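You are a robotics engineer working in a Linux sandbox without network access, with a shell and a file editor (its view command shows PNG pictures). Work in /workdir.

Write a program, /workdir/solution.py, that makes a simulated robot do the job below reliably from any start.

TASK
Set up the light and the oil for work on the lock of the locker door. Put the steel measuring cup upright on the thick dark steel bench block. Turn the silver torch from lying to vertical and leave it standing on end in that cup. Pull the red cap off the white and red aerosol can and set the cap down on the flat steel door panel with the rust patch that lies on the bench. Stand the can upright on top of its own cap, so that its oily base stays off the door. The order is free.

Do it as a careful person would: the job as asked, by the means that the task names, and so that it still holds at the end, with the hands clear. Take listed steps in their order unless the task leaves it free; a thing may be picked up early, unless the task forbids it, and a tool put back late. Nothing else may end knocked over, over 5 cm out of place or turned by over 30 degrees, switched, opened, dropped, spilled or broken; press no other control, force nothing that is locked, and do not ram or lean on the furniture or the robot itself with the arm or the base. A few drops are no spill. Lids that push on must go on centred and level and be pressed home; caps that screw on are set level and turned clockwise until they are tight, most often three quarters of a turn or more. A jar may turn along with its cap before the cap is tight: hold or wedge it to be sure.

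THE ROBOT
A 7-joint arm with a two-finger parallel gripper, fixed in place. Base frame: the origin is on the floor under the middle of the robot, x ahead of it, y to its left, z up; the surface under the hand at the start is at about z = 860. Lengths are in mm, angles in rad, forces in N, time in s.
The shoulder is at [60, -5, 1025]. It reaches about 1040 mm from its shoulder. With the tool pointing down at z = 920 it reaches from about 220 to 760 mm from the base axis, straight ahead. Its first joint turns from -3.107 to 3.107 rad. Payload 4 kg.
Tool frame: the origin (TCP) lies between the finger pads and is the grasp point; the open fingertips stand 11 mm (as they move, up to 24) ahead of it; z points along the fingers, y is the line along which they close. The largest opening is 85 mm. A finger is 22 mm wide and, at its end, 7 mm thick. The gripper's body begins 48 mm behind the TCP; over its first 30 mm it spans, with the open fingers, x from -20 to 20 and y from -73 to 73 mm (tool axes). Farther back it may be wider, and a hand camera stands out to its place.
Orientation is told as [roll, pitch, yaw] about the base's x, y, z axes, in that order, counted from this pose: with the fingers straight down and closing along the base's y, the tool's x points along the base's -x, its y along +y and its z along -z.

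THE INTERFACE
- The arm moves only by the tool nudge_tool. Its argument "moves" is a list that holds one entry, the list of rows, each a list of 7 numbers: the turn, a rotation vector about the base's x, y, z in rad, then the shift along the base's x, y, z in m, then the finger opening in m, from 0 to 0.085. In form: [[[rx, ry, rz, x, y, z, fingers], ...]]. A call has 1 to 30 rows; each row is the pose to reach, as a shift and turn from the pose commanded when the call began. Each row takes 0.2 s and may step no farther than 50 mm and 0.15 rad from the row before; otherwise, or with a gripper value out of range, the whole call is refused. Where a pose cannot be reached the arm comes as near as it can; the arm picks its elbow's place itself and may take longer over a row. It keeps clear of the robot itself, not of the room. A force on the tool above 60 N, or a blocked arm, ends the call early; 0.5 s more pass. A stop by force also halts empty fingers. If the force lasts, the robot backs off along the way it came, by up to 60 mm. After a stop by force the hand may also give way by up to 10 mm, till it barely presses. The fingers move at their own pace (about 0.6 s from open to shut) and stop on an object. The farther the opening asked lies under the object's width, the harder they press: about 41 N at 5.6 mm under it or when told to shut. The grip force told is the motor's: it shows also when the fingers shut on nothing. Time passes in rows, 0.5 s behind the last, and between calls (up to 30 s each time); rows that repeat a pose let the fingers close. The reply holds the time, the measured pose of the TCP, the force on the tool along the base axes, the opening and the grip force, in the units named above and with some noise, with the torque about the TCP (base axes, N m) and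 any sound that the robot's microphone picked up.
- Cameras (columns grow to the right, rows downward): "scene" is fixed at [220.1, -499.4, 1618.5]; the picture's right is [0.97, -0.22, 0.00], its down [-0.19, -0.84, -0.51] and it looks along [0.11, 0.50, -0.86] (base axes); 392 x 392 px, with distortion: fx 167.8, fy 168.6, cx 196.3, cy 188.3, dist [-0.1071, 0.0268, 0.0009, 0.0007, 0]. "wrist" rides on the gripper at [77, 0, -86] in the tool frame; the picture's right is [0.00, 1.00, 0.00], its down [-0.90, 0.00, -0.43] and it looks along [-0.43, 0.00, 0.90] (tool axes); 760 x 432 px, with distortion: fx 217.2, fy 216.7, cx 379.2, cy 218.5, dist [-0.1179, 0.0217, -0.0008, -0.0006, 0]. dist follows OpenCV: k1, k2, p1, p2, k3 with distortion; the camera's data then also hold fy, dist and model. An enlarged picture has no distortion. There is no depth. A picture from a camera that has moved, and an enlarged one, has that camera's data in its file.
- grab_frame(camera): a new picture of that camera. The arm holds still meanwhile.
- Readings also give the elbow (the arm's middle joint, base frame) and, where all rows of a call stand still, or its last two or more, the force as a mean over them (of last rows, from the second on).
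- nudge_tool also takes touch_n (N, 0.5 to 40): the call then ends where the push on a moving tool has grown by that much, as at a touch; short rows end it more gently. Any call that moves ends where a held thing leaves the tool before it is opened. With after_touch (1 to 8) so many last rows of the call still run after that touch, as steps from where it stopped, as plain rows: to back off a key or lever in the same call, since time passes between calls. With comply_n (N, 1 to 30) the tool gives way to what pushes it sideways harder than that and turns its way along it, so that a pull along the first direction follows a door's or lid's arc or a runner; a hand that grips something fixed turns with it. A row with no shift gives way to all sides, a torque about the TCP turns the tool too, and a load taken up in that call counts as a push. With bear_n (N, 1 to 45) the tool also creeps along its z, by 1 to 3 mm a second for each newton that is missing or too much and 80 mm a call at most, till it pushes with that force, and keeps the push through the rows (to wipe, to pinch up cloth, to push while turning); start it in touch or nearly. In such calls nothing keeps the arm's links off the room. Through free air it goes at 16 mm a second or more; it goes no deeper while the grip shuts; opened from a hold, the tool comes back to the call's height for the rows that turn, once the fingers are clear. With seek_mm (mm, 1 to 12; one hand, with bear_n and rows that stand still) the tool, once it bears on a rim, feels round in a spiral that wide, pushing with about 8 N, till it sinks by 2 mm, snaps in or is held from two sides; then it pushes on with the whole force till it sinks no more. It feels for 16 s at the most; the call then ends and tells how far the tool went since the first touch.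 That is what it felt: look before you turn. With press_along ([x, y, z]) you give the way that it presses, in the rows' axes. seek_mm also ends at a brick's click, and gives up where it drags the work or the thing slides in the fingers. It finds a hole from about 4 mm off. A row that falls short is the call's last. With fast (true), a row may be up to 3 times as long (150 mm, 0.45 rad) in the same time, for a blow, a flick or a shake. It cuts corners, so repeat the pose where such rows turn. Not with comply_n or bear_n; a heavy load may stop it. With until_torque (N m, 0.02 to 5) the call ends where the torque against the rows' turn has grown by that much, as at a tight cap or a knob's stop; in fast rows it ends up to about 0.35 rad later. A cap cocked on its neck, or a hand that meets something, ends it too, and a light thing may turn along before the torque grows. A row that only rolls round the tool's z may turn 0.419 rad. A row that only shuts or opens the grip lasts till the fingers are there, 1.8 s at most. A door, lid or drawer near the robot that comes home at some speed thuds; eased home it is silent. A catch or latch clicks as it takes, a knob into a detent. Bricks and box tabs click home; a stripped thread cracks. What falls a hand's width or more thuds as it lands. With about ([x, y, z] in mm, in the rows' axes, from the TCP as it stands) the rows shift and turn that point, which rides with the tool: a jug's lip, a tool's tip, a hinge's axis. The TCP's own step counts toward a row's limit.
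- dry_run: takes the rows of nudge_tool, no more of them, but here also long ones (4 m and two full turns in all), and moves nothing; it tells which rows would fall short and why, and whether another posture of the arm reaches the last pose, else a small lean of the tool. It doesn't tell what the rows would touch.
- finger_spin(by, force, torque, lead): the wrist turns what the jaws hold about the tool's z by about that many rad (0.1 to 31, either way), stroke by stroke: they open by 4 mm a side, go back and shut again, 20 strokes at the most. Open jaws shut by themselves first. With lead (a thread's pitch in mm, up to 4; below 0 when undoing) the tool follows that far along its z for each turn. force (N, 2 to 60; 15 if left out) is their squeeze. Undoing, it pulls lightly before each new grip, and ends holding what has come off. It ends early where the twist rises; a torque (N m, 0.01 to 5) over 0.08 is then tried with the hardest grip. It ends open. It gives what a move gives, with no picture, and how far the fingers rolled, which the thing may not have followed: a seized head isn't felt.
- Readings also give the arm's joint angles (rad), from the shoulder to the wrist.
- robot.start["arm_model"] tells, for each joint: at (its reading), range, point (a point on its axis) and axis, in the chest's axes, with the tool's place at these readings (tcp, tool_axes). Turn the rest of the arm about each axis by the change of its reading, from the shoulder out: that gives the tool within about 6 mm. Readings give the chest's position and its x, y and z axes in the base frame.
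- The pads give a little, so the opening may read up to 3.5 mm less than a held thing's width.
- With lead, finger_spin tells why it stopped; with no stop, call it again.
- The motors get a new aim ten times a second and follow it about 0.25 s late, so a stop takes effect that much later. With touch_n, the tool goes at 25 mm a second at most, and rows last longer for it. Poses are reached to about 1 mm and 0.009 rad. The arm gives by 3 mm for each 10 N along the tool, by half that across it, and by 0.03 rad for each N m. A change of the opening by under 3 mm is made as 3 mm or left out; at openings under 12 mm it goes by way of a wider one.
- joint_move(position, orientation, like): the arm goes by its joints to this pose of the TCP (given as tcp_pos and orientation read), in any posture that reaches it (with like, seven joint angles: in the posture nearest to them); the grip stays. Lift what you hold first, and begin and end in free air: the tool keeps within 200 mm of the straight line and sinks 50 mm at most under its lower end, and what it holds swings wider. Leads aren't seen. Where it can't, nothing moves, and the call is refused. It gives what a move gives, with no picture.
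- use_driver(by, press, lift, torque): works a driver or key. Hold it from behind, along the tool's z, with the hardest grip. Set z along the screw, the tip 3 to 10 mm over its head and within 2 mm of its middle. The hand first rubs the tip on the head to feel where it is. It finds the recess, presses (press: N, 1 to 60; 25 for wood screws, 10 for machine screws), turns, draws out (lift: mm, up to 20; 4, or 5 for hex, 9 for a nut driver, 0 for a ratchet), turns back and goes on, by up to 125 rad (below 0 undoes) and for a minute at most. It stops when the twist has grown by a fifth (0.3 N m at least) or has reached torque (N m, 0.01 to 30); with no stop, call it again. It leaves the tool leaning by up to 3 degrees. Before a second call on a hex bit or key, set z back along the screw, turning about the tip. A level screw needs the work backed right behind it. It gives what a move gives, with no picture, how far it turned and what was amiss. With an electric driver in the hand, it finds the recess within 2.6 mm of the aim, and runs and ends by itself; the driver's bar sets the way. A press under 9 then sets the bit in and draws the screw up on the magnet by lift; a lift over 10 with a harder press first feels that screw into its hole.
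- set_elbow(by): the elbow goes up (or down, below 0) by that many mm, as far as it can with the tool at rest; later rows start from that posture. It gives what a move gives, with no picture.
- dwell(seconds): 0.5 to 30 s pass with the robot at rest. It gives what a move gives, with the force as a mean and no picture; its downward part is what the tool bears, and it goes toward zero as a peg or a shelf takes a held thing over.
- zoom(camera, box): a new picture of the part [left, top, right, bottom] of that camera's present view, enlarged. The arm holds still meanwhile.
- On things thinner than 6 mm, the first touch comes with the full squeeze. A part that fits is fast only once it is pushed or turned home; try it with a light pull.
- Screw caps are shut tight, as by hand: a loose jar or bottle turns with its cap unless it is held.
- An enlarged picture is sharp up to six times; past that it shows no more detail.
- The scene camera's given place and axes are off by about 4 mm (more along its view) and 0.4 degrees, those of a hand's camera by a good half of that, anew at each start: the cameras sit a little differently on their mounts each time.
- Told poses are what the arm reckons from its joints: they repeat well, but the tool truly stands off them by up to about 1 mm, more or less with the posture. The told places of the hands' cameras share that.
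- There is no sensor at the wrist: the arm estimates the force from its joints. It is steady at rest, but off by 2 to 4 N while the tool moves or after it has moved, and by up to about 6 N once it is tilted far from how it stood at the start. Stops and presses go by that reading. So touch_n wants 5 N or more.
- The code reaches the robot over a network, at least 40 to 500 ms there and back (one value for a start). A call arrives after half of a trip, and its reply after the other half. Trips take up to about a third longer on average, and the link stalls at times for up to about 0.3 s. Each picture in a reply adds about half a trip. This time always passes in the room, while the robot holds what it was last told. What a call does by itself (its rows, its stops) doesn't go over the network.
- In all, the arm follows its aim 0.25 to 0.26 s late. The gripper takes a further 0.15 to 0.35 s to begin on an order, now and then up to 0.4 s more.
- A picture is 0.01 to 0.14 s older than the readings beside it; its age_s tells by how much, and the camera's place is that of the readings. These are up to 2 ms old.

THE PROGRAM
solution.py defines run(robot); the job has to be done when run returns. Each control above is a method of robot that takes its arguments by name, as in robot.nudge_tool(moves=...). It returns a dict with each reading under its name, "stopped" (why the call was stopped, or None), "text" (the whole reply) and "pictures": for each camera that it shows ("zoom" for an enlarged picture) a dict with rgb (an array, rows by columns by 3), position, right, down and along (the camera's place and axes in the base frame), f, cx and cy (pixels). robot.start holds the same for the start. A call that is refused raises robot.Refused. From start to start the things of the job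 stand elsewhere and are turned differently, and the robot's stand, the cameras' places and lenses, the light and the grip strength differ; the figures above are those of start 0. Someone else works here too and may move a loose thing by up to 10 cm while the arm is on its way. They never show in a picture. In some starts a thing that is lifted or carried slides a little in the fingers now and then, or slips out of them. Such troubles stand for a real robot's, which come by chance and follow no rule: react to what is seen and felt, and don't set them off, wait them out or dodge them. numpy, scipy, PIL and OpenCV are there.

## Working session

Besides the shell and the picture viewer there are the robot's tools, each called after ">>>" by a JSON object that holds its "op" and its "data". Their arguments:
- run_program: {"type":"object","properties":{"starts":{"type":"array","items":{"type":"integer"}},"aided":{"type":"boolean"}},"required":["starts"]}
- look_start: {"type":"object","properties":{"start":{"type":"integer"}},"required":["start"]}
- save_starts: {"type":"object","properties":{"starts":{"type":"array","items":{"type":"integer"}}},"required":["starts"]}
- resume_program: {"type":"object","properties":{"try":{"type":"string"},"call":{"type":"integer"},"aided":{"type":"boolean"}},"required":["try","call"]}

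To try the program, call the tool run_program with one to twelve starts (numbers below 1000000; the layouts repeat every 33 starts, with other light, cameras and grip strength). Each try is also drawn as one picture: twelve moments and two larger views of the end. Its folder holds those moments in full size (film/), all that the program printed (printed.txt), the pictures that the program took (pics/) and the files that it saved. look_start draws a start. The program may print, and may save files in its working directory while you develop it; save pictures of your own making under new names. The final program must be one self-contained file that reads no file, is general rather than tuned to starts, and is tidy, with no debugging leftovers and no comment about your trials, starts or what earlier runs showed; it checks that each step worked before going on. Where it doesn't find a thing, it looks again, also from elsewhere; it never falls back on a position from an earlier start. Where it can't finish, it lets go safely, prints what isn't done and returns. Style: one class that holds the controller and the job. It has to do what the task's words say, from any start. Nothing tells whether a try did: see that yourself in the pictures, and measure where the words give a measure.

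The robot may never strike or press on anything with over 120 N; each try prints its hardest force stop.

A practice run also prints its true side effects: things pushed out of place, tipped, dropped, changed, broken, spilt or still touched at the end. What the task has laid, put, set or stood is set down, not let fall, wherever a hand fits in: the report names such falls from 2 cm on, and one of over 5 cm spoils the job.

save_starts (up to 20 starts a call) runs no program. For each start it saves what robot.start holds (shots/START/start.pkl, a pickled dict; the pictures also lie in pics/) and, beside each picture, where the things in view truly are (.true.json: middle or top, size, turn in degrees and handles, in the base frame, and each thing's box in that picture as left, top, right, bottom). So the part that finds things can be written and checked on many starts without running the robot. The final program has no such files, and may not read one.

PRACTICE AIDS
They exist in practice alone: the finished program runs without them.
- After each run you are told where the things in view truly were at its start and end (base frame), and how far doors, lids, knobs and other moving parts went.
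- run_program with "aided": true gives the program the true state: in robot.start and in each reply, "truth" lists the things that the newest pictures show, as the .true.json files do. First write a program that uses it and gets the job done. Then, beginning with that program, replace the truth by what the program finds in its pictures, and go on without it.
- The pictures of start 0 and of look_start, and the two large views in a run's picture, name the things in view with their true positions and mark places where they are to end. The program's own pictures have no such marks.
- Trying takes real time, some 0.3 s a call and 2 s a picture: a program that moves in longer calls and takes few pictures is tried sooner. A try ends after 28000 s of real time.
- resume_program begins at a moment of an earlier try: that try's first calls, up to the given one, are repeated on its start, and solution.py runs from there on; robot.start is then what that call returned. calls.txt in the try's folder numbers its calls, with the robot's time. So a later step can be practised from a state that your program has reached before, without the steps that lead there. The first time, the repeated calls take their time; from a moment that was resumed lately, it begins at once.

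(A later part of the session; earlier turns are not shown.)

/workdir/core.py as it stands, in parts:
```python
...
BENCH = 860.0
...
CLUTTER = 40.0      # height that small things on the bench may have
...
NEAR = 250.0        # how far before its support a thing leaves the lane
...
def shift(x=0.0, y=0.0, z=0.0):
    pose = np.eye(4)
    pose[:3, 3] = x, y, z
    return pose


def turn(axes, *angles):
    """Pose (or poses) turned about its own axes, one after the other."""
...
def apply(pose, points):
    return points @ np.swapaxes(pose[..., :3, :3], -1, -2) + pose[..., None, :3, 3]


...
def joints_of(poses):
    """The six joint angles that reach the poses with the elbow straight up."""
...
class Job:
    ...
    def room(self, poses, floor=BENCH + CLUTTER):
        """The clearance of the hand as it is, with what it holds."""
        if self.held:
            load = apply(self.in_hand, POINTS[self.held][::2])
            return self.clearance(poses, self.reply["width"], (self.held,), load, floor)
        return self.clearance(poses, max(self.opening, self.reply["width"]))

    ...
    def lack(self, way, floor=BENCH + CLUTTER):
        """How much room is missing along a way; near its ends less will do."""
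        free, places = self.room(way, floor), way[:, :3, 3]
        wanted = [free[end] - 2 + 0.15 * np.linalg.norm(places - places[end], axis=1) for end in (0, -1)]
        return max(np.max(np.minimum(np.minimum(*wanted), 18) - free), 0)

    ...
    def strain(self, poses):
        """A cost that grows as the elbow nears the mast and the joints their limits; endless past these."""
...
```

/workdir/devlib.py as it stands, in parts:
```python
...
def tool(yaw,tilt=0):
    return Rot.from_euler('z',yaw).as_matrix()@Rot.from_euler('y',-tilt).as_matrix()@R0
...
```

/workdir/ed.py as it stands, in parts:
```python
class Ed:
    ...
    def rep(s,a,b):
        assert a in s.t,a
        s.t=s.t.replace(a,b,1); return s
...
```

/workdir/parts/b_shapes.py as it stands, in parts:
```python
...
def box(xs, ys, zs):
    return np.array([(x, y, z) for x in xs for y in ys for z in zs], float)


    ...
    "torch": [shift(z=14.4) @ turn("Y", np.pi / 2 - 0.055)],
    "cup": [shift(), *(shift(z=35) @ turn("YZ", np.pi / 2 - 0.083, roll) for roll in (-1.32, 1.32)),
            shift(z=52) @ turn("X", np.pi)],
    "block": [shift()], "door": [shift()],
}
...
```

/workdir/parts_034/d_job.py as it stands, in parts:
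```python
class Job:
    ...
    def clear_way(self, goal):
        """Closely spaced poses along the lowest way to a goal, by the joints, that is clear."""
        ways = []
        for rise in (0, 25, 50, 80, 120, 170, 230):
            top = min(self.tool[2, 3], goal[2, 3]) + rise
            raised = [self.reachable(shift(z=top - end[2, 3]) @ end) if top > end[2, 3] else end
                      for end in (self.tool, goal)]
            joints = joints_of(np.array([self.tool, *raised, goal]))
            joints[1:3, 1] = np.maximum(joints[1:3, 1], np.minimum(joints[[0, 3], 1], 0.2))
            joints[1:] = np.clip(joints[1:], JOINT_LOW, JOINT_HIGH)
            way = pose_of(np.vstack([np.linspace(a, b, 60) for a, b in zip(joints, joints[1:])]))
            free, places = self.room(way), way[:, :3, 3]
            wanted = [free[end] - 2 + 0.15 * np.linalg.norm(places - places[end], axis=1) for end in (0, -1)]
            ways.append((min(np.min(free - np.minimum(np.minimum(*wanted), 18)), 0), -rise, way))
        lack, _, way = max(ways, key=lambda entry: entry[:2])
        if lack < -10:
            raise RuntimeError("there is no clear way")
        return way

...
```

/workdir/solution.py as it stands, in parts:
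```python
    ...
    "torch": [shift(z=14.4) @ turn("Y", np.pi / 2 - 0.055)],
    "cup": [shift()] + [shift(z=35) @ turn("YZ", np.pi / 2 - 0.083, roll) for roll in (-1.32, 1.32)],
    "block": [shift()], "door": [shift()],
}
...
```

```bash
cd /workdir && sed -n 420,840p core.py
```

```text
        mount = mount @ twisted(mix[0] * spread)
        for name, own in zip(things, mix[1:]):
            things[name] = frames[name] @ twisted(own * 5 * FLAT) @ np.linalg.inv(frames[name]) @ things[name]
    return mount, things


def own_colour(name, tint):
    """From 0 to 1, how much a tint is the thing's own: red for the cap, else steel and not wood."""
    return np.clip((tint[..., 0] - 0.4) / 0.4 if name == "cap" else (0.36 - tint[..., 1]) / 0.26, 0, 1)


def banded(views, things):
    """The share of the can's band that looks red; a half where too little of it shows."""
    band, red, area = apply(things["can"], BAND), 1.5, 3.0
    for view in views:
        pixels, upper = (project(view, band + things["can"][:3, 2] * up)[0] for up in (0, 5))
        weights = np.clip(np.linalg.norm(upper - pixels, axis=1) - 2, 0, 1) * visible(view, band, things)
        red += weights @ own_colour("cap", sample(view["tint"], pixels[None])[0])
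        area += weights.sum()
    return red / area


def on_slab_edge(view, points, things):
    """Which points fall on the outline of the door or the block in a view."""
    pixels, near = project(view, points)[0], np.zeros(len(points), bool)
    for slab in set(SLABS) & set(things):
        corners, depth, _ = project(view, apply(things[slab], SHAPES[slab][0]))
        if depth.min() > 10:
            hull = cv2.convexHull(corners.astype(np.float32))
            near |= np.abs([cv2.pointPolygonTest(hull, pixel.tolist(), True) for pixel in pixels]) < 2
    return near


def evidence(views, name, things):
    """How far the edges and colours in the views bear out a thing's pose, from 0 to about 1."""
    edge, colour, contrast, count = 0.0, 0.0, 0.0, 0
    for view in views:
        points, normals = outline(view, name, things)
        if len(points):
            clear, pull = edges(view, name, points, normals)
            beside = agreement(clear, np.arange(-12, 13, 2)[:, None] + np.zeros(len(points)), 1.3)
            across = np.r_[-7:-2, 3:8] * np.linalg.norm(pull, axis=1, keepdims=True)
            spots = project(view, points)[0][:, None] + normals[:, None] * across[..., None]
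            tint = sample(view["tint"], spots)
            step = (tint[:, 5:].mean(1) - tint[:, :5].mean(1)) @ ((-2, 0) if name == "cap" else (0, 6))
            own = ~on_slab_edge(view, points, things) if name in SUPPORT else np.ones(len(points))
            edge += own @ (beside[6] - beside.mean(0))
            colour += own_colour(name, tint[:, :5]).mean(-1).sum()
            contrast += own @ np.clip(step, 0, 1)
            count += len(points)
    sureness = (edge + 0.4 * contrast) / (count + 20) * min(0.2 + 1.2 * colour / max(count, 1), 1)
    return sureness * (0.3 + 1.4 * banded(views, things) if name == "can" else 1)


def can_stayed(before, after, can, lift):
    """Whether the can's side looks more as if it stood still between two views than as if it was lifted."""
    side = azimuth(before["pose"][:3, 3] - can[:3, 3] + SHOULDER) + np.linspace(-0.8, 0.8, 25)
    points = np.array([[(32 * np.cos(a), 32 * np.sin(a), z) for a in side] for z in range(20, 122, 2)])
    points += can[:3, 3]
    pairs = (before, points), (after, points), (after, apply(lift, points))
    first, stayed, lifted = (np.log(sample(view["colour"], project(view, spots)[0])[..., 0] + 12)
                             for view, spots in pairs)
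    return np.std(stayed - first) < np.std(lifted - first)


def candidates(views, name, pose, reach, count=16):
    """Likely poses of a thing that rests as in the pose, found in a plan of the bench around it."""
    cell = 3.0 if reach < 300 else 4.0
    rest = shift(*-pose[:2, 3]) @ pose
    corners = apply(rest, POINTS[name])
    height = corners[:, 2].max() - 35 * (name == "can") if upright(pose) else corners[:, 2].mean()
    height += 12 * tipped(name, pose)   # its lower flanks mirror the bench
    half = int(np.linalg.norm(corners[:, :2], axis=1).max() / cell) + 6
    steps = np.arange(-int(reach / cell) - half, int(reach / cell) + half + 1) * cell
    grid = np.stack(np.broadcast_arrays(pose[0, 3] + steps, pose[1, 3] + steps[:, None], height), -1)
    plan, weight = 0.0, 0.2
    for view in views:
        pixels, seen = project(view, grid)[0], visible(view, grid, {})
        colour = sample(view["colour"], pixels)
        dx, dy = slopes_of(colour, colour[..., :1] + 12)
        total = (dx ** 2 + dy ** 2).sum(-1) + 0.06 ** 2
        layers = [(dx ** 2 - dy ** 2).sum(-1) / total, (2 * dx * dy).sum(-1) / total,
                  own_colour(name, sample(view["tint"], pixels)) - 0.5]
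        plan = plan + seen[..., None] * np.dstack(layers)
        weight = weight + seen[..., None]
    plan = (plan / weight).astype(np.float32)
    yaws = around(1 if name in ("cap", "can", "torch") and upright(pose) else 48)
    yaws, scores = yaws[:24] - np.pi / 2 if name in SLABS else yaws, []
    for yaw in yaws:
        mask = np.zeros((2 * half + 1,) * 2, np.uint8)
        for part in SHAPES[name]:
            flat = (apply(turn("Z", yaw) @ rest, part)[:, :2] / cell + half) * 16
            cv2.fillConvexPoly(mask, cv2.convexHull(flat.astype(np.int32)), 1, shift=4)
        ring = cv2.dilate(mask, cv2.getStructuringElement(cv2.MORPH_ELLIPSE, (9, 9))) - mask
        dy, dx = np.gradient(cv2.GaussianBlur(mask.astype(np.float32), (0, 0), 0.8))
        steep = np.hypot(dx, dy) + 1e-9
        kernels = ((dx ** 2 - dy ** 2) / steep / steep.sum(), 2 * dx * dy / steep / steep.sum(),
                   0.7 * (mask / mask.sum() - ring / ring.sum()))
        scores.append(sum(cv2.filter2D(plan[..., i], -1, kernel) for i, kernel in enumerate(kernels)))
    scores = np.array(scores)[:, half:-half, half:-half]
    grid, found = grid[half:-half, half:-half], []
    scores[:, np.linalg.norm(grid[..., :2] - SHOULDER[:2], axis=-1) > REACH] = -9
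    for _ in range(count):
        index, row, column = np.unravel_index(scores.argmax(), scores.shape)
        found.append((scores.max(), shift(*grid[row, column, :2]) @ turn("Z", yaws[index]) @ rest))
        similar = np.cos(yaws - yaws[index]) > (-2 if name in SLABS else 0.8 * tipped(name, pose))
        scores[similar[:, None, None] & (np.linalg.norm(grid - grid[row, column], axis=-1) < 45)] = -9
    return found


class Job:
    """Drives the arm through the job. A step that goes wrong raises RuntimeError."""

    def __init__(self, robot):
        self.robot = robot
        self.things = {}        # name -> pose
        self.homes = {}         # name -> pose when first seen
        self.placed = set()     # names of the things that were set down in their places
        self.checked = set()    # names of the things seen in their places since the last grip
        self.lost = set()       # names of the things that have to be searched for
        self.capped = True      # whether the cap sits on the can
        self.held = None        # name of the thing in the fingers
        self.in_hand = None     # its pose in the tool frame
        self.taken = None       # its pose when it was gripped
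        self.walls = []         # (point, normal) of planes that the hand stays in front of
        self.lane = None        # a pose on the lane, with x along it and y away from the bench's edge
        self.shunned = []       # tool poses that the arm could not get to
        self.mount = np.eye(4)  # how the hand's camera sits off its told place
        self.view = None        # the last view of that camera
        self.eye = None         # its pose in the tool frame
        self.opening = OPEN     # opening that the fingers are told
        self.gape = OPEN        # opening with which the thing in work is taken and let go
        self.note(robot.start)

    # ---------------------------------------------------------------- moving the arm

    def note(self, reply):
        self.reply = reply
        self.tool = (shift(*reply["tcp_pos"]) @ turn("ZYX", *reply["orientation"][::-1])
                     @ np.diag([-1.0, 1, -1, 1]))
        if self.held:
            self.things[self.held] = self.tool @ self.in_hand

    def rows(self, poses, **settings):
        """Runs tool poses as rows. Tells whether a touch ended them."""
        poses = [step for a, b in zip([self.tool, *poses], poses) for step in between(a, b, 48, 0.145)]
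        for first in range(0, len(poses), 30):
            part = poses[first:first + 30]
            rows = [[*Rotation.from_matrix(pose[:3, :3] @ self.tool[:3, :3].T).as_rotvec(),
                     *(pose[:3, 3] - self.tool[:3, 3]) / 1000, self.opening / 1000] for pose in part]
            self.note(self.robot.nudge_tool(moves=[np.array(rows).tolist()], **settings))
            stopped = self.reply["stopped"] or ""
            if self.held and ("left the tool" in stopped or not self.gripping(self.held)):
                name, self.held = self.held, None
                self.things[name] = shift(z=BENCH - lowest(name, self.things[name])) @ self.things[name]
                raise RuntimeError(f"the {name} has left the fingers")
            if "as much as was asked" in stopped:
                return True
            if gap(self.tool, part[-1])[0] > (4 if stopped else 25):
                raise RuntimeError(f"the arm {stopped or 'fell short'}")
        return False

    def gripping(self, name):
        return self.reply["width"] > SHUT[name] + 1.5 and self.reply["grasp_force"] > 8

    def fingers(self, opening):
        self.opening = min(opening, OPEN)
        self.rows([self.tool] * 2)

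    @staticmethod
    def reachable(pose):
        """The pose, leaned away from the robot as far as it takes to reach out to it."""
        heading, leans = azimuth(pose[:3, 3]), np.arange(0, 0.9, 0.005)
        leaned = turn("ZYZ", heading, -leans, -heading) @ pose
        leaned[:, :3, 3] = pose[:3, 3]
        joints = joints_of(leaned)
        excess = 9 * (joints[:, 2] < JOINT_LOW[2]) + np.maximum(joints[:, 4] - JOINT_HIGH[4], 0)
        return leaned[np.argmin(excess + 0.6 * leans)]

    def straight(self, goal, step=20.0, **settings):
        """Moves the TCP along a line. Tells whether a touch ended the move."""
        return self.rows([self.reachable(pose) for pose in between(self.tool, goal, step, 0.05)], **settings)

    def clearance(self, poses, opening, skip=(), load=None, floor=BENCH + CLUTTER):
        """Least distance of the hand, and of a load in it, from all that is known."""
        middles, radii = hand_spheres(opening)
        if load is not None:
            middles, radii = np.vstack([middles, load]), np.r_[radii, np.zeros(len(load))]
        points = apply(poses, middles)
        floors = np.where(radii > 15, BENCH + CLUTTER, floor)
        from_column = np.linalg.norm(points[..., :2] - SHOULDER[:2], axis=-1) - 90
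        free = np.minimum(points[..., 2] - floors, from_column)
        for point, normal in self.walls:
            free = np.minimum(free, (points - point) @ normal)
        for name, pose in self.things.items():
            if name not in skip:
                free = np.minimum(free, distance_to(name, pose, points))
        return (free - radii).min(-1)

    def room(self, poses, floor=BENCH + CLUTTER):
        """The clearance of the hand as it is, with what it holds."""
        if self.held:
            load = apply(self.in_hand, POINTS[self.held][::2])
            return self.clearance(poses, self.reply["width"], (self.held,), load, floor)
        return self.clearance(poses, max(self.opening, self.reply["width"]))

    def ways_to(self, goal):
        """Ways of closely spaced poses to a goal, the lowest first: direct with a load, then by the joints."""
        climb = goal[2, 3] - self.tool[2, 3]
        for ease in sorted((1, 2, 4), reverse=bool(climb < 0)) if self.held else ():
            way = np.array([self.tool, *between(self.tool, goal, 4, 0.02)])
            way[:, 2, 3] = goal[2, 3] - climb * np.linspace(1, 0, len(way)) ** ease
            if np.isfinite(self.strain(way)).all():
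                yield way
        for rise in (0, 25, 50, 80, 120, 170, 230):
            top = min(self.tool[2, 3], goal[2, 3]) + rise
            raised = [self.reachable(shift(z=top - end[2, 3]) @ end) if top > end[2, 3] else end
                      for end in (self.tool, goal)]
            joints = joints_of(np.array([self.tool, *raised, goal]))
            joints[1:3, 1] = np.maximum(joints[1:3, 1], np.minimum(joints[[0, 3], 1], 0.2))
            joints[1:] = np.clip(joints[1:], JOINT_LOW, JOINT_HIGH)
            yield pose_of(np.vstack([np.linspace(a, b, 60) for a, b in zip(joints, joints[1:])]))

    def lack(self, way, floor=BENCH + CLUTTER):
        """How much room is missing along a way; near its ends less will do."""
        free, places = self.room(way, floor), way[:, :3, 3]
        wanted = [free[end] - 2 + 0.15 * np.linalg.norm(places - places[end], axis=1) for end in (0, -1)]
        return max(np.max(np.minimum(np.minimum(*wanted), 18) - free), 0)

    def travel(self, goal):
        """Goes to a pose on the lowest way that is clear."""
        way = min(self.ways_to(self.reachable(goal)), key=self.lack)
        if self.lack(way) > 10:
            self.shunned.append(goal)
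            raise RuntimeError("there is no clear way")
        self.drive(way)

    def drive(self, way):
        """Goes along a way, gently at both ends, with the elbow up; comes back if the arm falls short."""
        steps = np.array([gap(a, b) for a, b in zip(way, way[1:])])
        reached = np.r_[0, np.cumsum(np.max(steps / ((30, 0.1) if self.held else (42, 0.13)), axis=1))]
        total = reached[-1]
        count, ease = int(total) + 4, min(0.9, total / 2)
        marks = np.interp(np.arange(count) + 1, [0, 2, count - 2, count], [0, ease, total - ease, total])
        joints = np.stack([np.interp(marks, reached, angles) for angles in joints_of(way).T], -1)
        poses = [self.tool, *pose_of(joints)]
        try:
            self.rows(poses[1:])
        except RuntimeError:
            if "out of reach" in self.reply["text"]:
                self.shunned.append(way[-1])
                self.rows(poses[np.argmin([np.dot(gap(self.tool, pose), (1, 200)) for pose in poses])::-1])
            raise
        sag = SHOULDER[2] + UPPER_ARM * np.cos(joints_of(self.tool)[1]) - self.reply["elbow"][2]
        if sag > 12:
            self.note(self.robot.set_elbow(by=float(sag)))

    def swivelled(self):
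        return abs(self.reply["joint angles"][2]) > 0.7

    def unwind(self, goal):
        """Goes to a pose high over the bench and takes the plain posture there."""
        angles = Rotation.from_matrix(goal[:3, :3] @ np.diag([-1.0, 1, -1])).as_euler("xyz")
        self.note(self.robot.joint_move(position=goal[:3, 3].tolist(), orientation=angles.tolist(),
                                        like=np.insert(joints_of(goal), 2, 0).tolist()))

    # ---------------------------------------------------------------- looking

    def picture(self, camera):
        height, width = self.robot.start["pictures"][camera]["rgb"].shape[:2]
        return self.robot.zoom(camera=camera, box=[0, 0, width, height])["pictures"]["zoom"]

    def spheres(self, tool):
        middles, radii = hand_spheres(self.reply["width"])
        return apply(tool, middles), radii

    def look(self):
        """Takes a new view with the hand's camera."""
        self.view = make_view(self.picture("wrist"), self.spheres(self.tool), self.mount)
        self.eye = np.linalg.inv(self.tool) @ self.view["pose"]
        if self.held in SLACK and upright(self.things[self.held]):
            self.follow(self.held)
        return self.view

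    def follow(self, name):
        """Notes how the held thing sits in the fingers, where it may have turned or slid down."""
        found = [(max(evidence([self.view], name, self.things), 1.5 * FAINT), self.things[name])]
        for drop in (0, 12, 24, 36) if name == "can" else (0,):
            start = shift(z=-drop) @ self.things[name]
            pose = fit([self.view], name, {**self.things, name: start}, SLACK[name], self.tool)
            found.append((evidence([self.view], name, {**self.things, name: pose}) - 0.003 * drop, pose))
        self.things[name] = max(found, key=lambda entry: entry[0])[1]
        self.in_hand = np.linalg.inv(self.tool) @ self.things[name]

    def possible(self, name, pose):
        """Whether a thing could rest at a pose: borne by something and inside nothing."""
        points, middle = apply(pose, POINTS[name]), middle_of(name, pose)
        low, high = points[:, 2].min(), points[:, 2].max()
        borne = low < BENCH + 8 or name in SLABS or name == "cap" and self.capped
        for other, where in self.things.items():
            if other not in (name, self.held):
                borne = borne or distance_to(other, where, np.array([*middle[:2], low - 0.5])) < 4
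                probes = middle + 0.8 * (points - middle)
                top = apply(where, POINTS[other])[:, 2].max()
                probes[:, 2] = np.clip(top - 0.5, low + 8, max(high, low + 8))
                nested = {name, other} in NESTING and upright(pose) and upright(where)
                if not nested and distance_to(other, where, probes).min() < 0:
                    return False
        return borne

    def doubt(self, name, pose):
        """How much it counts against a pose that it is far from the known one; a lost thing may have spun."""
        known = self.things.get(name, pose)
        shifted = np.linalg.norm(middle_of(name, known) - middle_of(name, pose))
        return np.clip((shifted if name in self.lost else apart(name, known, pose)) / 500 - 0.24, 0, 0.2)

    def locate(self, views, name, guesses, reach, least=SURE):
        """Finds a thing within reach of the guessed poses; at its known pose the least evidence will do."""
        known = self.things.get(name)
        others = {other: pose for other, pose in self.things.items() if not (self.capped and other == "can")}
        found = []
        for guess in guesses:
            likely = candidates(views, name, guess, reach)
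            starts = [entry for entry in likely if leaning(name, guess) or self.possible(name, entry[1])]
            starts = starts if tipped(name, guess) else starts[:4]
            for likeness, start in starts + [(likely[0][0] + 0.25, guess)] * (guess is known):
                loose = len(views) > 1 and leaning(name, start)
                pose = fit(views, name, {**others, name: start}, 4 * (FREE if loose else FLAT))
                sureness = evidence(views, name, {**others, name: pose}) - 0.05 * loose
                if sureness > (least if start is known else SURE):
                    merit = sureness + 0.25 * likeness - self.doubt(name, pose)
                    found.append((merit, pose if sureness > SURE else known))
        if found:
            self.things[name] = pose = max(found, key=lambda entry: entry[0])[1]
            self.lost.discard(name)
            if name == "cap":
                self.capped = pose[2, 3] > BENCH + CAP_SEAT - 10
                if self.capped:
                    self.things["can"] = pose @ shift(z=-CAP_SEAT)
        return bool(found)

    def spot(self, name, least=2 * FAINT):
        """Looks for a thing near its known pose in the last view. Gives how far it has moved."""
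        known = self.things[name]
        if not self.locate([self.view], name, [known], 130, least):
            return np.inf
        return apart(name, known, self.things[name])

    def perch(self, heading, distance, spin):
        """A tool pose high over the bench, at least so far from the shoulder."""
        pose = shift(*SHOULDER[:2]) @ turn("Z", heading) @ shift(distance, 0, HIGH) @ facing(spin, 0.3)
        if cramp(joints_of(pose)):
            return self.perch(heading, distance + 10, spin)
        return self.reachable(pose)

    def overviews(self, heading):
        """Views from high up: round a heading, then on along the bench to the right."""
        move = self.unwind
        for swing, distance, spin in ((0.1, 400, 1.2), (0, 400, 0), (-0.35, 400, -1.2), (-0.8, 470, 0),
                                      (-1.15, 470, 0), (-0.4, 500, 0), (0.2, 500, 0), (0.4, 400, 0.6)):
            pose = self.perch(heading + swing, distance, spin)
            if self.room(pose) > 20 and (self.walls or swing < 0.15):
                move(pose)
                move = self.travel
                yield self.look()

    def views_round(self, spot):
        """Views from high up of the bench round a spot; each adds the most to what the others show."""
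        steps = np.arange(-600, 601, 50)
        offsets = box(steps, steps, (0,))
        cells = offsets + (*spot[:2], BENCH + 25)
        worth = 1 / (1 + (np.linalg.norm(offsets, axis=1) / 130) ** 3)
        for point, normal in self.walls:
            worth *= (cells - point) @ normal > 0
        poses = np.array([self.perch(azimuth(spot) + swing, distance, spin)
                          for swing in np.arange(-1.2, 0.7, 0.2)
                          for distance in (380, 480, 580) for spin in (-1.2, -0.6, 0, 0.6, 1.2)])
        poses = poses[(self.room(poses) > 20) & (self.strain(poses) < 1.5)]
        eyes = (poses @ self.eye)[:, :3, 3]
        shown = np.array([self.shown(cells, pose, {}) for pose in poses])
        shown = shown * np.minimum(450 / np.linalg.norm(cells - eyes[:, None], axis=-1), 1)
        for _ in range(6):
            best = np.argmax(shown @ worth)
            worth *= 1 - 0.5 * shown[best]
            shown *= np.clip(np.linalg.norm(eyes - eyes[best], axis=1) / 150, 0.1, 1)[:, None]
            self.travel(poses[best])
            if self.swivelled():
                self.unwind(poses[best])
            yield self.look()

    def survey(self):
        """Finds all things, and how the hand's camera sits on its mount."""
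        middle = shift(*SHOULDER[:2]) @ turn("Z", azimuth(self.tool[:3, 3])) @ shift(350, 0, BENCH)
        guesses = {"cap": middle @ shift(z=CAP_SEAT), "door": middle, "block": middle, "cup": middle,
                   "torch": middle @ RESTS["torch"][0]}
        scene = make_view(self.picture("scene"), self.spheres(self.tool), np.eye(4))
        caps = [candidates([view], "cap", guesses["cap"], 600)[0] for view in (self.look(), scene)]
        likeness, cap = max(caps, key=lambda entry: entry[0])
        views = []
        for view in self.overviews(azimuth((cap if likeness > 0.55 else self.tool)[:3, 3])):
            views.append(view)
            if len(views) < 4:
                continue
            for name, guess in guesses.items():
                if name == "torch" and self.things:
                    self.align(views)
                if name not in self.things:
                    self.locate(views, name, [guess], 850)
            if "door" in self.things:
                self.lay_out(self.things["door"])
            if len(self.things) == len(SHAPES):
                break

    def lay_out(self, door):
        """Notes where the furniture and the lane are, from the pose of the door panel."""
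        behind = door[:3, 1] * np.sign((door[:3, 3] - SHOULDER) @ door[:3, 1])
        left = np.cross([0, 0, 1], behind)
        self.walls = [(door[:3, 3] + TO_CABINET * left, -left), (door[:3, 3] + TO_LOCKER * behind, -behind)]
        self.lane = shift(*door[:3, 3] - TO_LANE * behind) @ turn("Z", np.arctan2(-left[1], -left[0]))

    def align(self, views):
```

```bash
cd /workdir && sed -n 840,1243p core.py
```

```text
    def align(self, views):
        """Fits the camera's mounting error and the places of the things to views of them at rest."""
        things = {name: pose for name, pose in self.things.items() if name != "can"}
        self.mount, things = calibrate(views, things)
        self.things.update(things)
        if "cap" in things:
            self.things["can"] = things["cap"] @ shift(z=-CAP_SEAT)

    def search(self, name):
        """Looks from high up for a thing that is not where it was thought to be."""
        last = self.things[name]
        self.lost.add(name)
        if name == "cap" and self.capped:
            guesses = [shift(*last[:2, 3], BENCH + CAP_SEAT)]
        else:
            below = shift(*last[:2, 3], BENCH)
            heights = [0] + [HEIGHT[slab] for slab in SLABS if name not in SLABS]
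            guesses = [below @ shift(z=height) @ rest for height in heights for rest in RESTS[name]]
            guesses += [below @ lean for lean in LEANS if name == "torch"]
            if name in ("cap", "can", "torch"):
                other, height = ("can", CAP_SEAT) if name == "cap" else (SUPPORT[name], SEAT[name])
                if other in self.things:
                    guesses.append(shift(*self.things[other][:3, 3]) @ shift(z=height))
        views = []
        for view in self.views_round(middle_of(name, last)):
            views.append(view)
            if len(views) >= 3 and self.locate(views, name, guesses, 350 if len(views) < 5 else 700):
                return
        raise RuntimeError(f"the {name} is nowhere to be seen")

    def shown(self, points, tool, things):
        """Which points the hand's camera would see from a tool pose."""
        return visible({**self.view, "pose": tool @ self.eye, "spheres": self.spheres(tool)}, points, things)

    def in_sight(self, name, tool):
        """The share of a thing that it would see."""
        others = {other: tool @ self.in_hand if other == self.held else pose
                  for other, pose in self.things.items() if other != name}
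        return self.shown(apply(self.things[name], SHAPES[name][0]), tool, others).mean()

    def go_to_see(self, name, poses, costs):
        """Goes to that one of the tool poses which shows a thing best for its cost."""
        poses = np.array([self.reachable(pose) for pose in poses])
        costs = costs + np.minimum(self.strain(poses), 12) + np.maximum(15 - self.room(poses), 0) / 5
        best = min(np.argsort(costs)[:50],
                   key=lambda index: costs[index] - 14 * min(self.in_sight(name, poses[index]), 0.6))
        self.travel(poses[best])
        self.look()

    # ---------------------------------------------------------------- choosing grips and places

    def strain(self, poses):
        """A cost that grows as the elbow nears the mast and the joints their limits; endless past these."""
        joints = joints_of(poses)
        margin = np.minimum(joints - JOINT_LOW, JOINT_HIGH - joints)
        cost = (np.maximum(0.35 - margin, 0) ** 2).sum(-1) * 8 + 0.15 * np.abs(joints[..., [3, 5]]).sum(-1)
        for pose in self.shunned:
            wrists = np.linalg.norm(((poses - pose) @ (0, 0, -HAND, 1))[..., :3], axis=-1)
            cost += np.maximum(8 - wrists / 25, 0)
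        return np.where(margin.min(-1) > 0, cost + cramp(joints) / 50, np.inf)

    def crowding(self, poses, name):
        """A cost that grows as the hand nears other things on its way to a grip; endless if they meet."""
        back = np.array([shift(z=-z) for z in (0, 35, 70)])
        skip = (name, "door", self.capped and "can") if name == "cap" else (name,)
        free = self.clearance(poses[:, None] @ back, self.gape, skip, floor=BENCH - 8).min(-1)
        return np.where(free > 3, (np.maximum(30 - free, 0) / 15) ** 2, np.inf)

    def grips_of(self, name):
        """Tool poses in the thing's frame, with their costs."""
        spins = (0, np.pi)
        if name == "cap" and self.capped:
            return options((shift(z=CAP_GRIP) @ facing(a), 0) for a in around(24))
        if name == "cap" and upright(self.things[name]):
            return options((shift(z=28) @ facing(a, tilt), 2 * tilt)
                           for a in around(24) for tilt in (0, 0.25, 0.5))
        if name == "cap":
            return options((shift(z=26) @ facing(a, 0.75) @ turn("Z", spin), 0)
                           for a in around(24) for spin in spins)
        if tipped(name, self.things[name]):
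            return options((shift(z=27) @ facing(a, tilt), 0)
                           for a in around(24) if np.cos(a) > 0.2 for tilt in (0.85, 1.0, 1.15, 1.3))
        if name == "cup":
            return options((turn("Z", a) @ shift(35, 0, 42) @ facing(side), np.cos(a) / 2)
                           for a in around(24) if np.cos(a) < 0.6 for side in (np.pi / 2, -np.pi / 2))
        if name == "can":
            return options((shift(z=103) @ facing(a, tilt) @ turn("Z", spin) @ shift(z=-3),
                            2 * abs(tilt - 0.9) + 3 * (spin == 0))
                           for a in around(24) for tilt in (0.8, 0.9, 1.05, 1.2) for spin in spins)
        return options((shift(z=87) @ facing(a, tilt) @ turn("Z", spin) @ shift(z=-depth),
                        1.5 * abs(tilt - 1.1) + 0.2 * depth + (spin == 0))
                       for a in around(48) for tilt in (1.0, 1.15, 1.3, 1.45, 1.6, 1.75, 1.95, 2.15)
                       for spin in spins for depth in (6, 8, 10))

    def goals_of(self, name):
        """Poses in which the thing may end, with their costs."""
        seat = self.things[SUPPORT[name]] @ shift(z=SEAT[name])
        heading = azimuth(seat[:3, 3])
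        if name == "cap":
            spots = [(seat @ shift(x, y), (x / 120) ** 2 + (y / 50) ** 2)
                     for x in (-70, -35, 0, 35, 70) for y in (-54, -42, -28, 0, 28, 42, 54)]
            return options((shift(*spot[:3, 3]) @ turn("ZYZ", heading, -lean, a), cost + 40 * lean)
                           for spot, cost in spots for lean in (0, 0.025, 0.05, 0.1, 0.2) for a in around(12))
        handle_away = name == "cup" and upright(self.things[name])
        return options((shift(*seat[:3, 3]) @ turn("Z", heading + a), (1 - np.cos(a)) * handle_away)
                       for a in around(24))

    def homes_of(self, name):
        """Poses in which the thing may be put back, with their costs."""
        return options((self.homes[name] @ turn("Z", a), 1 - np.cos(a))
                       for a in around(48) if name != "cup" or np.cos(a) > 0.9)

    def plan(self, name, goals, goal_costs):
        """The cheapest pair of a grip and one of the goals for a thing, held or not, if there is one."""
        if self.held:
            grips, costs = np.linalg.inv(self.in_hand)[None], np.zeros(1)
        else:
            grips, costs = self.grips_of(name)
            costs += self.strain(self.things[name] @ grips) + self.crowding(self.things[name] @ grips, name)
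            best = np.argsort(costs)[:100]
            grips, costs = grips[best], costs[best]
        places = goals @ grips[:, None]
        swing = np.abs(joints_of(places) - joints_of(self.things[name] @ grips)[:, None]).sum(-1)
        total = (costs[:, None] + goal_costs + self.strain(places) + 0.1 * swing).ravel()
        best = np.argsort(total)[:3000]
        total = total[best] + self.crowding(places.reshape(-1, 4, 4)[best], name)
        if not np.isfinite(total.min()):
            return None
        grip, goal = divmod(best[total.argmin()], len(goals))
        return grips[grip], goals[goal]

    # ---------------------------------------------------------------- taking and setting down

    def approach(self, name, grip):
        """Brings the open fingers round a thing, looking again on the way. Tells whether it stayed put."""
        self.travel(self.things[name] @ grip @ shift(z=-100))
        self.look()
        moved = self.spot(name)
        if moved < 20:
            self.straight(self.things[name] @ grip @ shift(z=-55))
            self.look()
            moved = self.spot(name)
            if moved < 10:
                pick = self.things[name] @ grip
                self.straight(pick @ shift(z=-45))
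                if not self.straight(pick, step=5, touch_n=TOUCH) or gap(self.tool, pick)[0] < 4:
                    self.look()
                    moved = self.spot(name, FAINT if tipped(name, self.things[name]) else 2 * FAINT)
                    if moved < 8:
                        self.straight(pick)
                        self.things[name] = pick @ np.linalg.inv(grip)
                        return True
            self.straight(self.tool @ shift(z=-70))
        if moved > 30:
            self.search(name)
        return False

    def grip(self, name, opening):
        in_hand = np.linalg.inv(self.tool) @ self.things[name]
        self.fingers(opening)
        if not self.gripping(name):
            raise RuntimeError(f"the fingers missed the {name}")
        self.held, self.in_hand, self.taken = name, in_hand, self.things[name]
        self.placed.discard(name)
        self.checked.clear()

    def take(self, name):
        """Grips a thing so that it can be set in its place, and lifts it."""
        if name in self.lost:
            self.search(name)
        for _ in range(5):
            self.opening = self.gape = OPEN if tipped(name, self.things[name]) else OPENING[name]
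            plan = self.plan(name, *self.goals_of(name)) or self.plan(name, *self.homes_of(name))
            if not plan:
                raise RuntimeError(f"there is no grip for the {name}")
            if self.approach(name, plan[0]):
                break
        else:
            raise RuntimeError(f"the fingers cannot get round the {name}")
        top = self.tool[2, 3] + LIFT[name]
        if name == "cap" and self.capped:
            self.pull_cap()
            self.opening = SHUT[name]
        else:
            self.grip(name, SHUT[name])
        self.straight(shift(z=top - self.tool[2, 3]) @ self.tool, step=10)
        self.look()

    def pull_cap(self):
        """Pries the cap off: as the fingers shut on it, their tips push the can's shoulder away."""
        pick = shift(z=BENCH + CAP_SEAT + CAP_GRIP - self.tool[2, 3]) @ self.tool
        for offset in CAP_TRIES:
            if "pop" in self.reply["text"]:     # it came loose only as the fingers opened
                offset = CAP_TRIES[-1]
            self.straight(shift(z=offset) @ pick)
            self.grip("cap", 0.0)
            if offset > 1 or "pop" in self.reply["text"]:
                before, start = self.look(), self.tool
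                self.straight(shift(z=16) @ start, step=3)
                if can_stayed(before, self.look(), self.things["can"], self.tool @ np.linalg.inv(start)):
                    self.capped = False
                    return
                self.straight(shift(z=-1) @ start, step=2, touch_n=TOUCH)
            self.held = None
            self.things["cap"] = self.things["can"] @ shift(z=CAP_SEAT)
            self.fingers(80.0)
        raise RuntimeError("the cap does not come off")

    def haul(self, goal):
        """Carries the held thing along the lane, low and as it lay, until it is near a tool pose."""
        here, there = ((np.linalg.inv(self.lane) @ pose)[:3, 3] for pose in (self.tool, goal))
        if abs(here[0] - there[0]) < NEAR + 50:
            return
        shares = np.linspace(0, 1, 60)
        ends = [(there[0] + np.copysign(NEAR + more, here[0] - there[0]), y, here[2])
                for more in (0, 60, 120) for y in (0, -30, -60)]
        ways = np.tile(turn("Z", np.outer(np.arange(-4, 4.1, 0.4), shares)) @ self.tool, (len(ends), 1, 1, 1, 1))
        lines = here + shares[:, None] * (np.array(ends) - here)[:, None]
        ways[..., :3, 3] = apply(self.lane, lines)[:, None]
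        ways = ways.reshape(-1, len(shares), 4, 4)
        joints = joints_of(ways)
        costs = (self.strain(ways[:, 10:]).max(1) + np.abs(joints[:, -1] - joints_of(goal)).sum(-1)
                 + 0.7 * np.abs(np.diff(joints, axis=1)).sum((1, 2))
                 + np.linalg.norm(ways[:, -1, :3, 3] - apply(self.lane, np.array(ends[:1])), axis=1) / 40)
        for index in np.argsort(costs)[:40]:
            free = self.room(ways[index], BENCH)
            if np.isfinite(costs[index]) and free.min() > min(free[0] - 1, 18):
                self.drive(ways[index])
                return

    def carry(self, name):
        """Brings the held thing to where its support shows. Gives its goal, if any, in that one's frame."""
        below = SUPPORT[name]
        for _ in range(5):
            known, plan = self.things[below], self.plan(name, *self.goals_of(name))
            if not plan or not self.done(below):
                return None
            grip, goal = plan
            over = shift(z=OVER[name]) @ goal @ grip
            self.haul(over)
            axes = turn("Z", np.arctan2(over[1, 2], over[0, 2]))[:3, :3]
            asides = box((0, -60, -120, -180), (0, -70, 70, -130, 130), (0, 25, 60))
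            poses = np.array([shift(*axes @ aside) @ over for aside in asides])
            outward = np.maximum(-(np.linalg.inv(self.lane) @ poses)[:, 1, 3], 0)
            detour = np.linalg.norm(asides, axis=1) + np.linalg.norm((poses - self.tool)[:, :3, 3], axis=1)
            self.go_to_see(below, poses, (detour + asides[:, 2]) / 100 + (outward / 80) ** 2)
            moved = self.spot(below, FAINT)
            if moved < 20 and self.done(below):
                return np.linalg.inv(known) @ goal
            if moved == np.inf:
                self.search(below)
        raise RuntimeError(f"the {below} does not stay in place")

    def put(self, name):
        """Sets the held thing down on its support, aiming anew from each look, and lets go."""
        below, goal = SUPPORT[name], self.carry(name)
        if goal is None:
            self.put_back(name)
            raise RuntimeError(f"the {name} needs a new grip")

        def place():
            return self.things[below] @ goal @ np.linalg.inv(self.in_hand)

        if gap(self.tool, shift(z=OVER[name]) @ place())[0] > 30:
            self.travel(shift(z=OVER[name]) @ place())
            self.look()
        self.straight(shift(z=OVER[name]) @ place())
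        for tries in range(4):
            self.straight(shift(z=OVER[name] / 2) @ place(), step=10)
            self.look()
            if self.in_sight(below, self.tool) > 0.25 and self.spot(below, FAINT) > 12:
                self.straight(shift(z=OVER[name]) @ self.tool)
                raise RuntimeError(f"the {below} has moved")
            self.straight(shift(z=OVER[name] / 2 - 2) @ place())
            touched = self.straight(shift(z=-16) @ place(), step=2, touch_n=TOUCH)
            self.look()
            off = np.linalg.inv(self.things[below] @ goal) @ self.things[name]
            if (touched and -12 < off[2, 3] < 20 and off[2, 2] > np.cos(0.05 + 0.03 * tries)
                    and np.hypot(*off[:2, 3]) < min(0.7 * PLAY[name][1], 15) + 2 * tries):
                break
            self.straight(shift(z=10) @ self.tool)
        else:
            self.straight(shift(z=OVER[name]) @ self.tool)
            raise RuntimeError(f"the {name} does not come to stand on the {below}")
        pose = self.things[name]
        self.release(shift(*pose[:2, 3], self.things[below][2, 3] + SEAT[name]) @ level(pose))
        self.check(name)

    def put_back(self, name):
        """Sets the held thing down where it was first seen, or else where it was taken from."""
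        grip, goal = self.plan(name, *self.homes_of(name)) or (np.linalg.inv(self.in_hand), self.taken)
        self.travel(shift(z=LIFT[name]) @ goal @ grip)
        self.straight(shift(z=-15) @ goal @ grip, step=3, touch_n=TOUCH)
        self.release(goal)

    def release(self, pose):
        """Lets the held thing come to rest at a pose, draws the hand back and looks."""
        name, self.held = self.held, None
        self.things[name] = pose
        self.fingers(self.gape)
        self.straight(self.tool @ shift(z=-100), step=12)
        self.look()

    def check(self, name):
        """Sees whether a thing that was set down stands in its place, from elsewhere if need be."""
        below = SUPPORT[name]
        self.placed.discard(name)
        if self.spot(name) == np.inf:
            self.go_round(name)
            if self.spot(name) == np.inf:
                self.search(name)
        if self.in_sight(below, self.tool) > 0.25:
            self.spot(below, FAINT)
        self.placed.add(name)
        self.checked.add(name)
        if not self.done(name):
            self.placed.discard(name)
            raise RuntimeError(f"the {name} is not in its place")

    def go_round(self, name):
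        """Looks at a thing aslant, from another side."""
        middle = middle_of(name, self.things[name])
        poses = np.array([shift(*middle) @ facing(a, 0.7) @ turn("Z", spin) @ shift(z=-190)
                          for a in around(16) for spin in (0, np.pi)])
        swing = np.abs(joints_of(poses) - joints_of(self.tool)).sum(-1)
        self.go_to_see(name, poses, 0.3 * swing + 5 * (swing < 0.8))

    # ---------------------------------------------------------------- the job

    def done(self, name):
        """Whether a thing was set down in its place and, as last seen, still stands there."""
        if name in SLABS:
            return name in self.things
        if name not in self.placed:
            return False
        offset = (np.linalg.inv(self.things[SUPPORT[name]] @ shift(z=SEAT[name])) @ self.things[name])[:3, 3]
        return upright(self.things[name]) and all(np.abs(offset) < (*PLAY[name], 4))

    def recover(self, name):
        """Draws the empty hand back after a mishap; the thing then has to be searched for."""
        if not self.held:
            self.lost.add(name)
            self.fingers(max(self.gape, self.reply["width"]))
            if self.tool[2, 3] < HIGH - 40:
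                self.straight(shift(z=30) @ self.tool @ shift(z=-70))
            elif self.swivelled():
                self.unwind(self.perch(azimuth(self.homes[name][:3, 3]), 450, 0))

    def move(self, name):
        """Takes a thing, unless it is held already, and sets it in its place."""
        if not self.held:
            self.take(name)
        self.put(name)

    def inspect(self, name):
        """Sees whether a thing still stands in its place after the work on others."""
        self.go_round(name)
        self.check(name)

    def let_go(self):
        """Lowers what is still in the fingers until it rests, and leaves it there."""
        if self.held:
            drop = lowest(self.held, self.things[self.held]) - BENCH + 10
            self.straight(shift(z=-drop) @ self.tool, step=4, touch_n=TOUCH)
            self.release(self.things[self.held])

    def attempt(self, step, *names):
        """Runs a step and tells whether it went through."""
        try:
            step(*names)
        except (RuntimeError, self.robot.Refused) as error:
            print(f"{step.__name__}: {error}")
            return False
        return True

    def run(self):
        """Moves whatever is not in its place yet, until all is done or keeps going wrong."""
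        for _ in range(3):
            if len(self.things) < len(SHAPES):
                self.attempt(self.survey)
        self.homes = dict(self.things)
        mishaps = dict.fromkeys(SUPPORT, 0)
        for _ in range(40):
            due = [name for name, below in SUPPORT.items()
                   if name in self.things and self.done(below) and not self.done(name) and mishaps[name] < 6]
            stale = [name for name in ("can", "torch")
                     if self.done(name) and name not in self.checked and mishaps[name] < 6]
            if self.held and mishaps[self.held] < 9:
                name, step = self.held, self.move if self.held in due else self.put_back
            elif not self.held and (due or stale):
                name, step = (due[0], self.move) if due else (stale[0], self.inspect)
            else:
                break
            if not self.attempt(step, name):
                mishaps[name] += 2 if name in self.lost else 1
                self.attempt(self.recover, name)
        self.attempt(self.let_go)
        for name, below in SUPPORT.items():
            if not self.done(name):
                print(f"Not done: the {name} does not stand on the {below}.")


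def run(robot):
    Job(robot).run()
```

```bash
cd /workdir && cat ed.py && cat > /tmp/e1.py <<'EOF'
import sys; sys.path.insert(0,'/workdir')
from ed import Ed
e=Ed('parts/b_shapes.py')
e.rep('''    "cup": [shift(), *(shift(z=35) @ turn("YZ", np.pi / 2 - 0.083, roll) for roll in (-1.32, 1.32)),
            shift(z=52) @ turn("X", np.pi)],
''','''    "cup": [shift()] + [shift(z=35) @ turn("YZ", np.pi / 2 - 0.083, roll) for roll in (-1.32, 1.32)],
''')
e=Ed('parts/d_job.py')
e.rep('''    def lack(self, way, floor=BENCH + CLUTTER):''','''    def lack(self, way):''')
e.rep('''self.room(way, floor), way[:, :3, 3]''','''self.room(way), way[:, :3, 3]''')
e.rep('''        shares = np.linspace(0, 1, 60)
        ends = [(there[0] + np.copysign(NEAR + more, here[0] - there[0]), y, here[2])
                for more in (0, 60, 120) for y in (0, -30, -60)]
        ways = np.tile(turn("Z", np.outer(np.arange(-4, 4.1, 0.4), shares)) @ self.tool, (len(ends), 1, 1, 1, 1))
        lines = here + shares[:, None] * (np.array(ends) - here)[:, None]
        ways[..., :3, 3] = apply(self.lane, lines)[:, None]
        ways = ways.reshape(-1, len(shares), 4, 4)
        joints = joints_of(ways)
        costs = (self.strain(ways[:, 10:]).max(1) + np.abs(joints[:, -1] - joints_of(goal)).sum(-1)
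                 + 0.7 * np.abs(np.diff(joints, axis=1)).sum((1, 2))
                 + np.linalg.norm(ways[:, -1, :3, 3] - apply(self.lane, np.array(ends[:1])), axis=1) / 40)
''','''        back = np.sign(here[0] - there[0])
        ends = apply(self.lane, box(there[0] + back * (NEAR + np.array([0, 60, 120])), (0, -30, -60), here[2:]))
        shares, start = np.linspace(0, 1, 60), self.tool[:3, 3]
        turned = turn("Z", np.outer(np.arange(-4, 4.1, 0.4), shares)) @ self.tool
        ways = np.tile(turned, (len(ends), 1, 1, 1))
        ways[..., :3, 3] = start + shares[:, None] * np.repeat(ends - start, len(turned), 0)[:, None]
        joints = joints_of(ways)
        costs = (self.strain(ways[:, 10:]).max(1) + np.abs(joints[:, -1] - joints_of(goal)).sum(-1)
                 + 0.7 * np.abs(np.diff(joints, axis=1)).sum((1, 2))
                 + np.linalg.norm(ways[:, -1, :3, 3] - ends[0], axis=1) / 40)
''')
EOF
cp core.py core_044.py; python3 /tmp/e1.py && sh build.sh && awk 'length>112 {print FILENAME": "FNR": "length}' core.py; diff core_044.py core.py; cat lanes.py
```

```text
class Ed:
    def __init__(s,f): s.f='/workdir/'+f; s.t=open(s.f).read()
    def rep(s,a,b):
        assert a in s.t,a
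        s.t=s.t.replace(a,b,1); return s
    def cut(s,a,b,new):
        i=s.t.index(a); j=s.t.index(b,i+1) if b else len(s.t); s.t=s.t[:i]+new+s.t[j:]; return s
    def __enter__(s): return s
    def __exit__(s,e,*a):
        if not e: open(s.f,'w').write(s.t)
core.py: 1056: 113
# offline: how high and how near the bench's edge the planned carries go
import os; os.environ['OMP_NUM_THREADS']=os.environ['OPENBLAS_NUM_THREADS']='1'
import sys,json,glob,pickle,importlib,numpy as np
from multiprocessing import Pool
C=importlib.import_module(sys.argv[1]); globals().update({k:v for k,v in vars(C).items() if not k.startswith('__')})
os.chdir('/tmp'); from dev import tpose,NAMES; os.chdir('/workdir')
class Fake: start={'tcp_pos':[400,0,1200],'orientation':[0,0,0],'width':85,'text':'','elbow':[0,0,9999]}
WIDTH={'cap':63,'can':64,'cup':5,'torch':29}
class Dry(Job):
    def rows(s,poses,**k):
        for p in poses:
            s.tool=p
            if s.held: s.things[s.held]=p@s.in_hand; s.track.append(s.things[s.held]); s.tools.append(p)
        return False
    def look(s): pass
    def spot(s,*a): return 0
    def go_to_see(s,n,p,c):
        if n=='cup' and os.environ.get('TAB') and s.k in (19,28,26,5):
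            S=np.array([s.in_sight(n,s.reachable(q))*100*(1 if s.room(q)>10 else -1) for q in p]).reshape(4,5,-1)[:,[3,1,0,2,4]].round().astype(int)
            print(s.k,'up',p[0][2,0].round(1),*[S[...,i].tolist() for i in (0,2)],sep='\n ')
        super().go_to_see(n,p,c); s.sight=s.in_sight(n,s.tool)
def job_for(k):
    T={}
    for f in glob.glob('shots/%d/pics/*.true.json'%k):
        j=json.load(open(f)); j=j if isinstance(j,list) else j.get('things',j)
        for t in j:
            if t['name'] in NAMES: T[NAMES[t['name']]]=tpose(t)
    if 'can' in T: T['cap']=T['can']@shift(z=130)
    if len(T)<6: return None
    job=Dry(Fake()); _,_,job.view,job.eye=pickle.load(open('/tmp/sv_034_start1003.pkl','rb')); job.things=T; job.homes=dict(T)
    door=T['door']; b=door[:3,1]*np.sign((door[:3,3]-SHOULDER)@door[:3,1]); l=np.cross([0,0,1],b); job.b=b
    job.walls=[(door[:3,3]+TO_CABINET*l,-l),(door[:3,3]+TO_LOCKER*b,-b)]
    if hasattr(job,'lay_out'): job.lay_out(door)
    job.reply=dict(Fake.start); return job
def one(k):
    job=job_for(k)
    if not job: return None
    T=job.things; out={}; job.k=k
    for n in SUPPORT:
        job.opening=job.gape=OPENING[n]; grip,goal=job.plan(n,*job.goals_of(n))
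        job.tool=T[n]@grip; job.held=n; job.in_hand=np.linalg.inv(grip); job.reply['width']=WIDTH[n]; job.capped=False; job.track=[]; job.tools=[]
        job.straight(shift(z=LIFT[n] if isinstance(LIFT,dict) else LIFT)@job.tool)
        g=T[SUPPORT[n]]@job.carry(n); job.travel(shift(z=OVER[n])@g@grip)
        m=np.array([middle_of(n,p) for p in job.track]); h=np.array([lowest(n,p) for p in job.track])-BENCH
        d=np.r_[0,np.linalg.norm(np.diff(m,axis=0),axis=1)]; e=(m-T['door'][:3,3])@job.b+385; up=np.array([abs(p[2,2])>.3 for p in job.track])
        out[n]=(d.sum(),len(d),d@h/d.sum(),d@(h>70),e.min(),min(e.min()-min(e[0],e[-1]),0),d@(e<110),d@(e>230),d@up*(n=='torch'),job.sight*100,np.minimum(job.strain(np.array(job.tools)),9).max()*10)
        out[n+'t']=(m,h,job.tools[0],job.tools[-1])
        job.held=None; T[n]=g; job.placed.add(n)
    out['T']=T; out['b']=job.b
    return k,out
if __name__=='__main__':
    R=[r for r in Pool(2).map(one,range(33)) if r]; print(len(R),'layouts; path rows meanh high edge dip nearedge clutter upright sight strain*10')
    for n in SUPPORT:
        A=np.array([r[1][n] for r in R]); print(n,'mean',A.mean(0).round().astype(int).tolist(),'min',A.min(0).round().astype(int).tolist(),'max',A.max(0).round().astype(int).tolist())
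    for k,o in R:
        if str(k) in sys.argv[2:]: print(k,{n:np.round(o[n]).astype(int).tolist() for n in ('cup','torch')})
    print('odd',[(k,n,np.round(o[n]).astype(int).tolist()) for k,o in R for n in ('cup','torch') if o[n][9]<50 or o[n][3]>450])
    import cv2
    M=np.full((7*150,5*300,3),255,np.uint8)
    for i,(k,o) in enumerate(R):
        D=o['T']['door'][:3,3]; b=o['b']; r=np.cross(b,[0,0,1]); O=np.array([i%5*300+90,i//5*150+30])
        P=lambda p:(O+np.stack([(p-D)@r,-(p-D)@b],-1)*0.26).astype(np.int32)
        cv2.line(M,tuple(O+(-88,100)),tuple(O+(200,100)),(0,0,0),1); cv2.putText(M,str(k),tuple(O+(-85,-10)),0,0.5,(0,0,0))
        for n in ('door','block','can'): cv2.polylines(M,[cv2.convexHull(P(apply(o['T'][n],POINTS[n])))],True,(120,120,120))
        cv2.circle(M,tuple(P(SHOULDER)*(1,0)+(0,O[1]+112)),3,(0,0,0),-1)
        m,h,a,z=o[os.environ.get('N','torch')+'t']
        for p,q,hh in zip(P(m),P(m[1:]),h): cv2.line(M,tuple(p),tuple(q),(0,160,0) if hh<50 else (0,160,255) if hh<100 else (0,0,255) if hh<150 else (200,0,200),2)
        for t in (a,z): cv2.line(M,tuple(P(t[:3,3])),tuple(P(t[:3,3]-150*t[:3,2])),(255,0,0),1)
    cv2.imwrite('/tmp/lanes.png',M)
```

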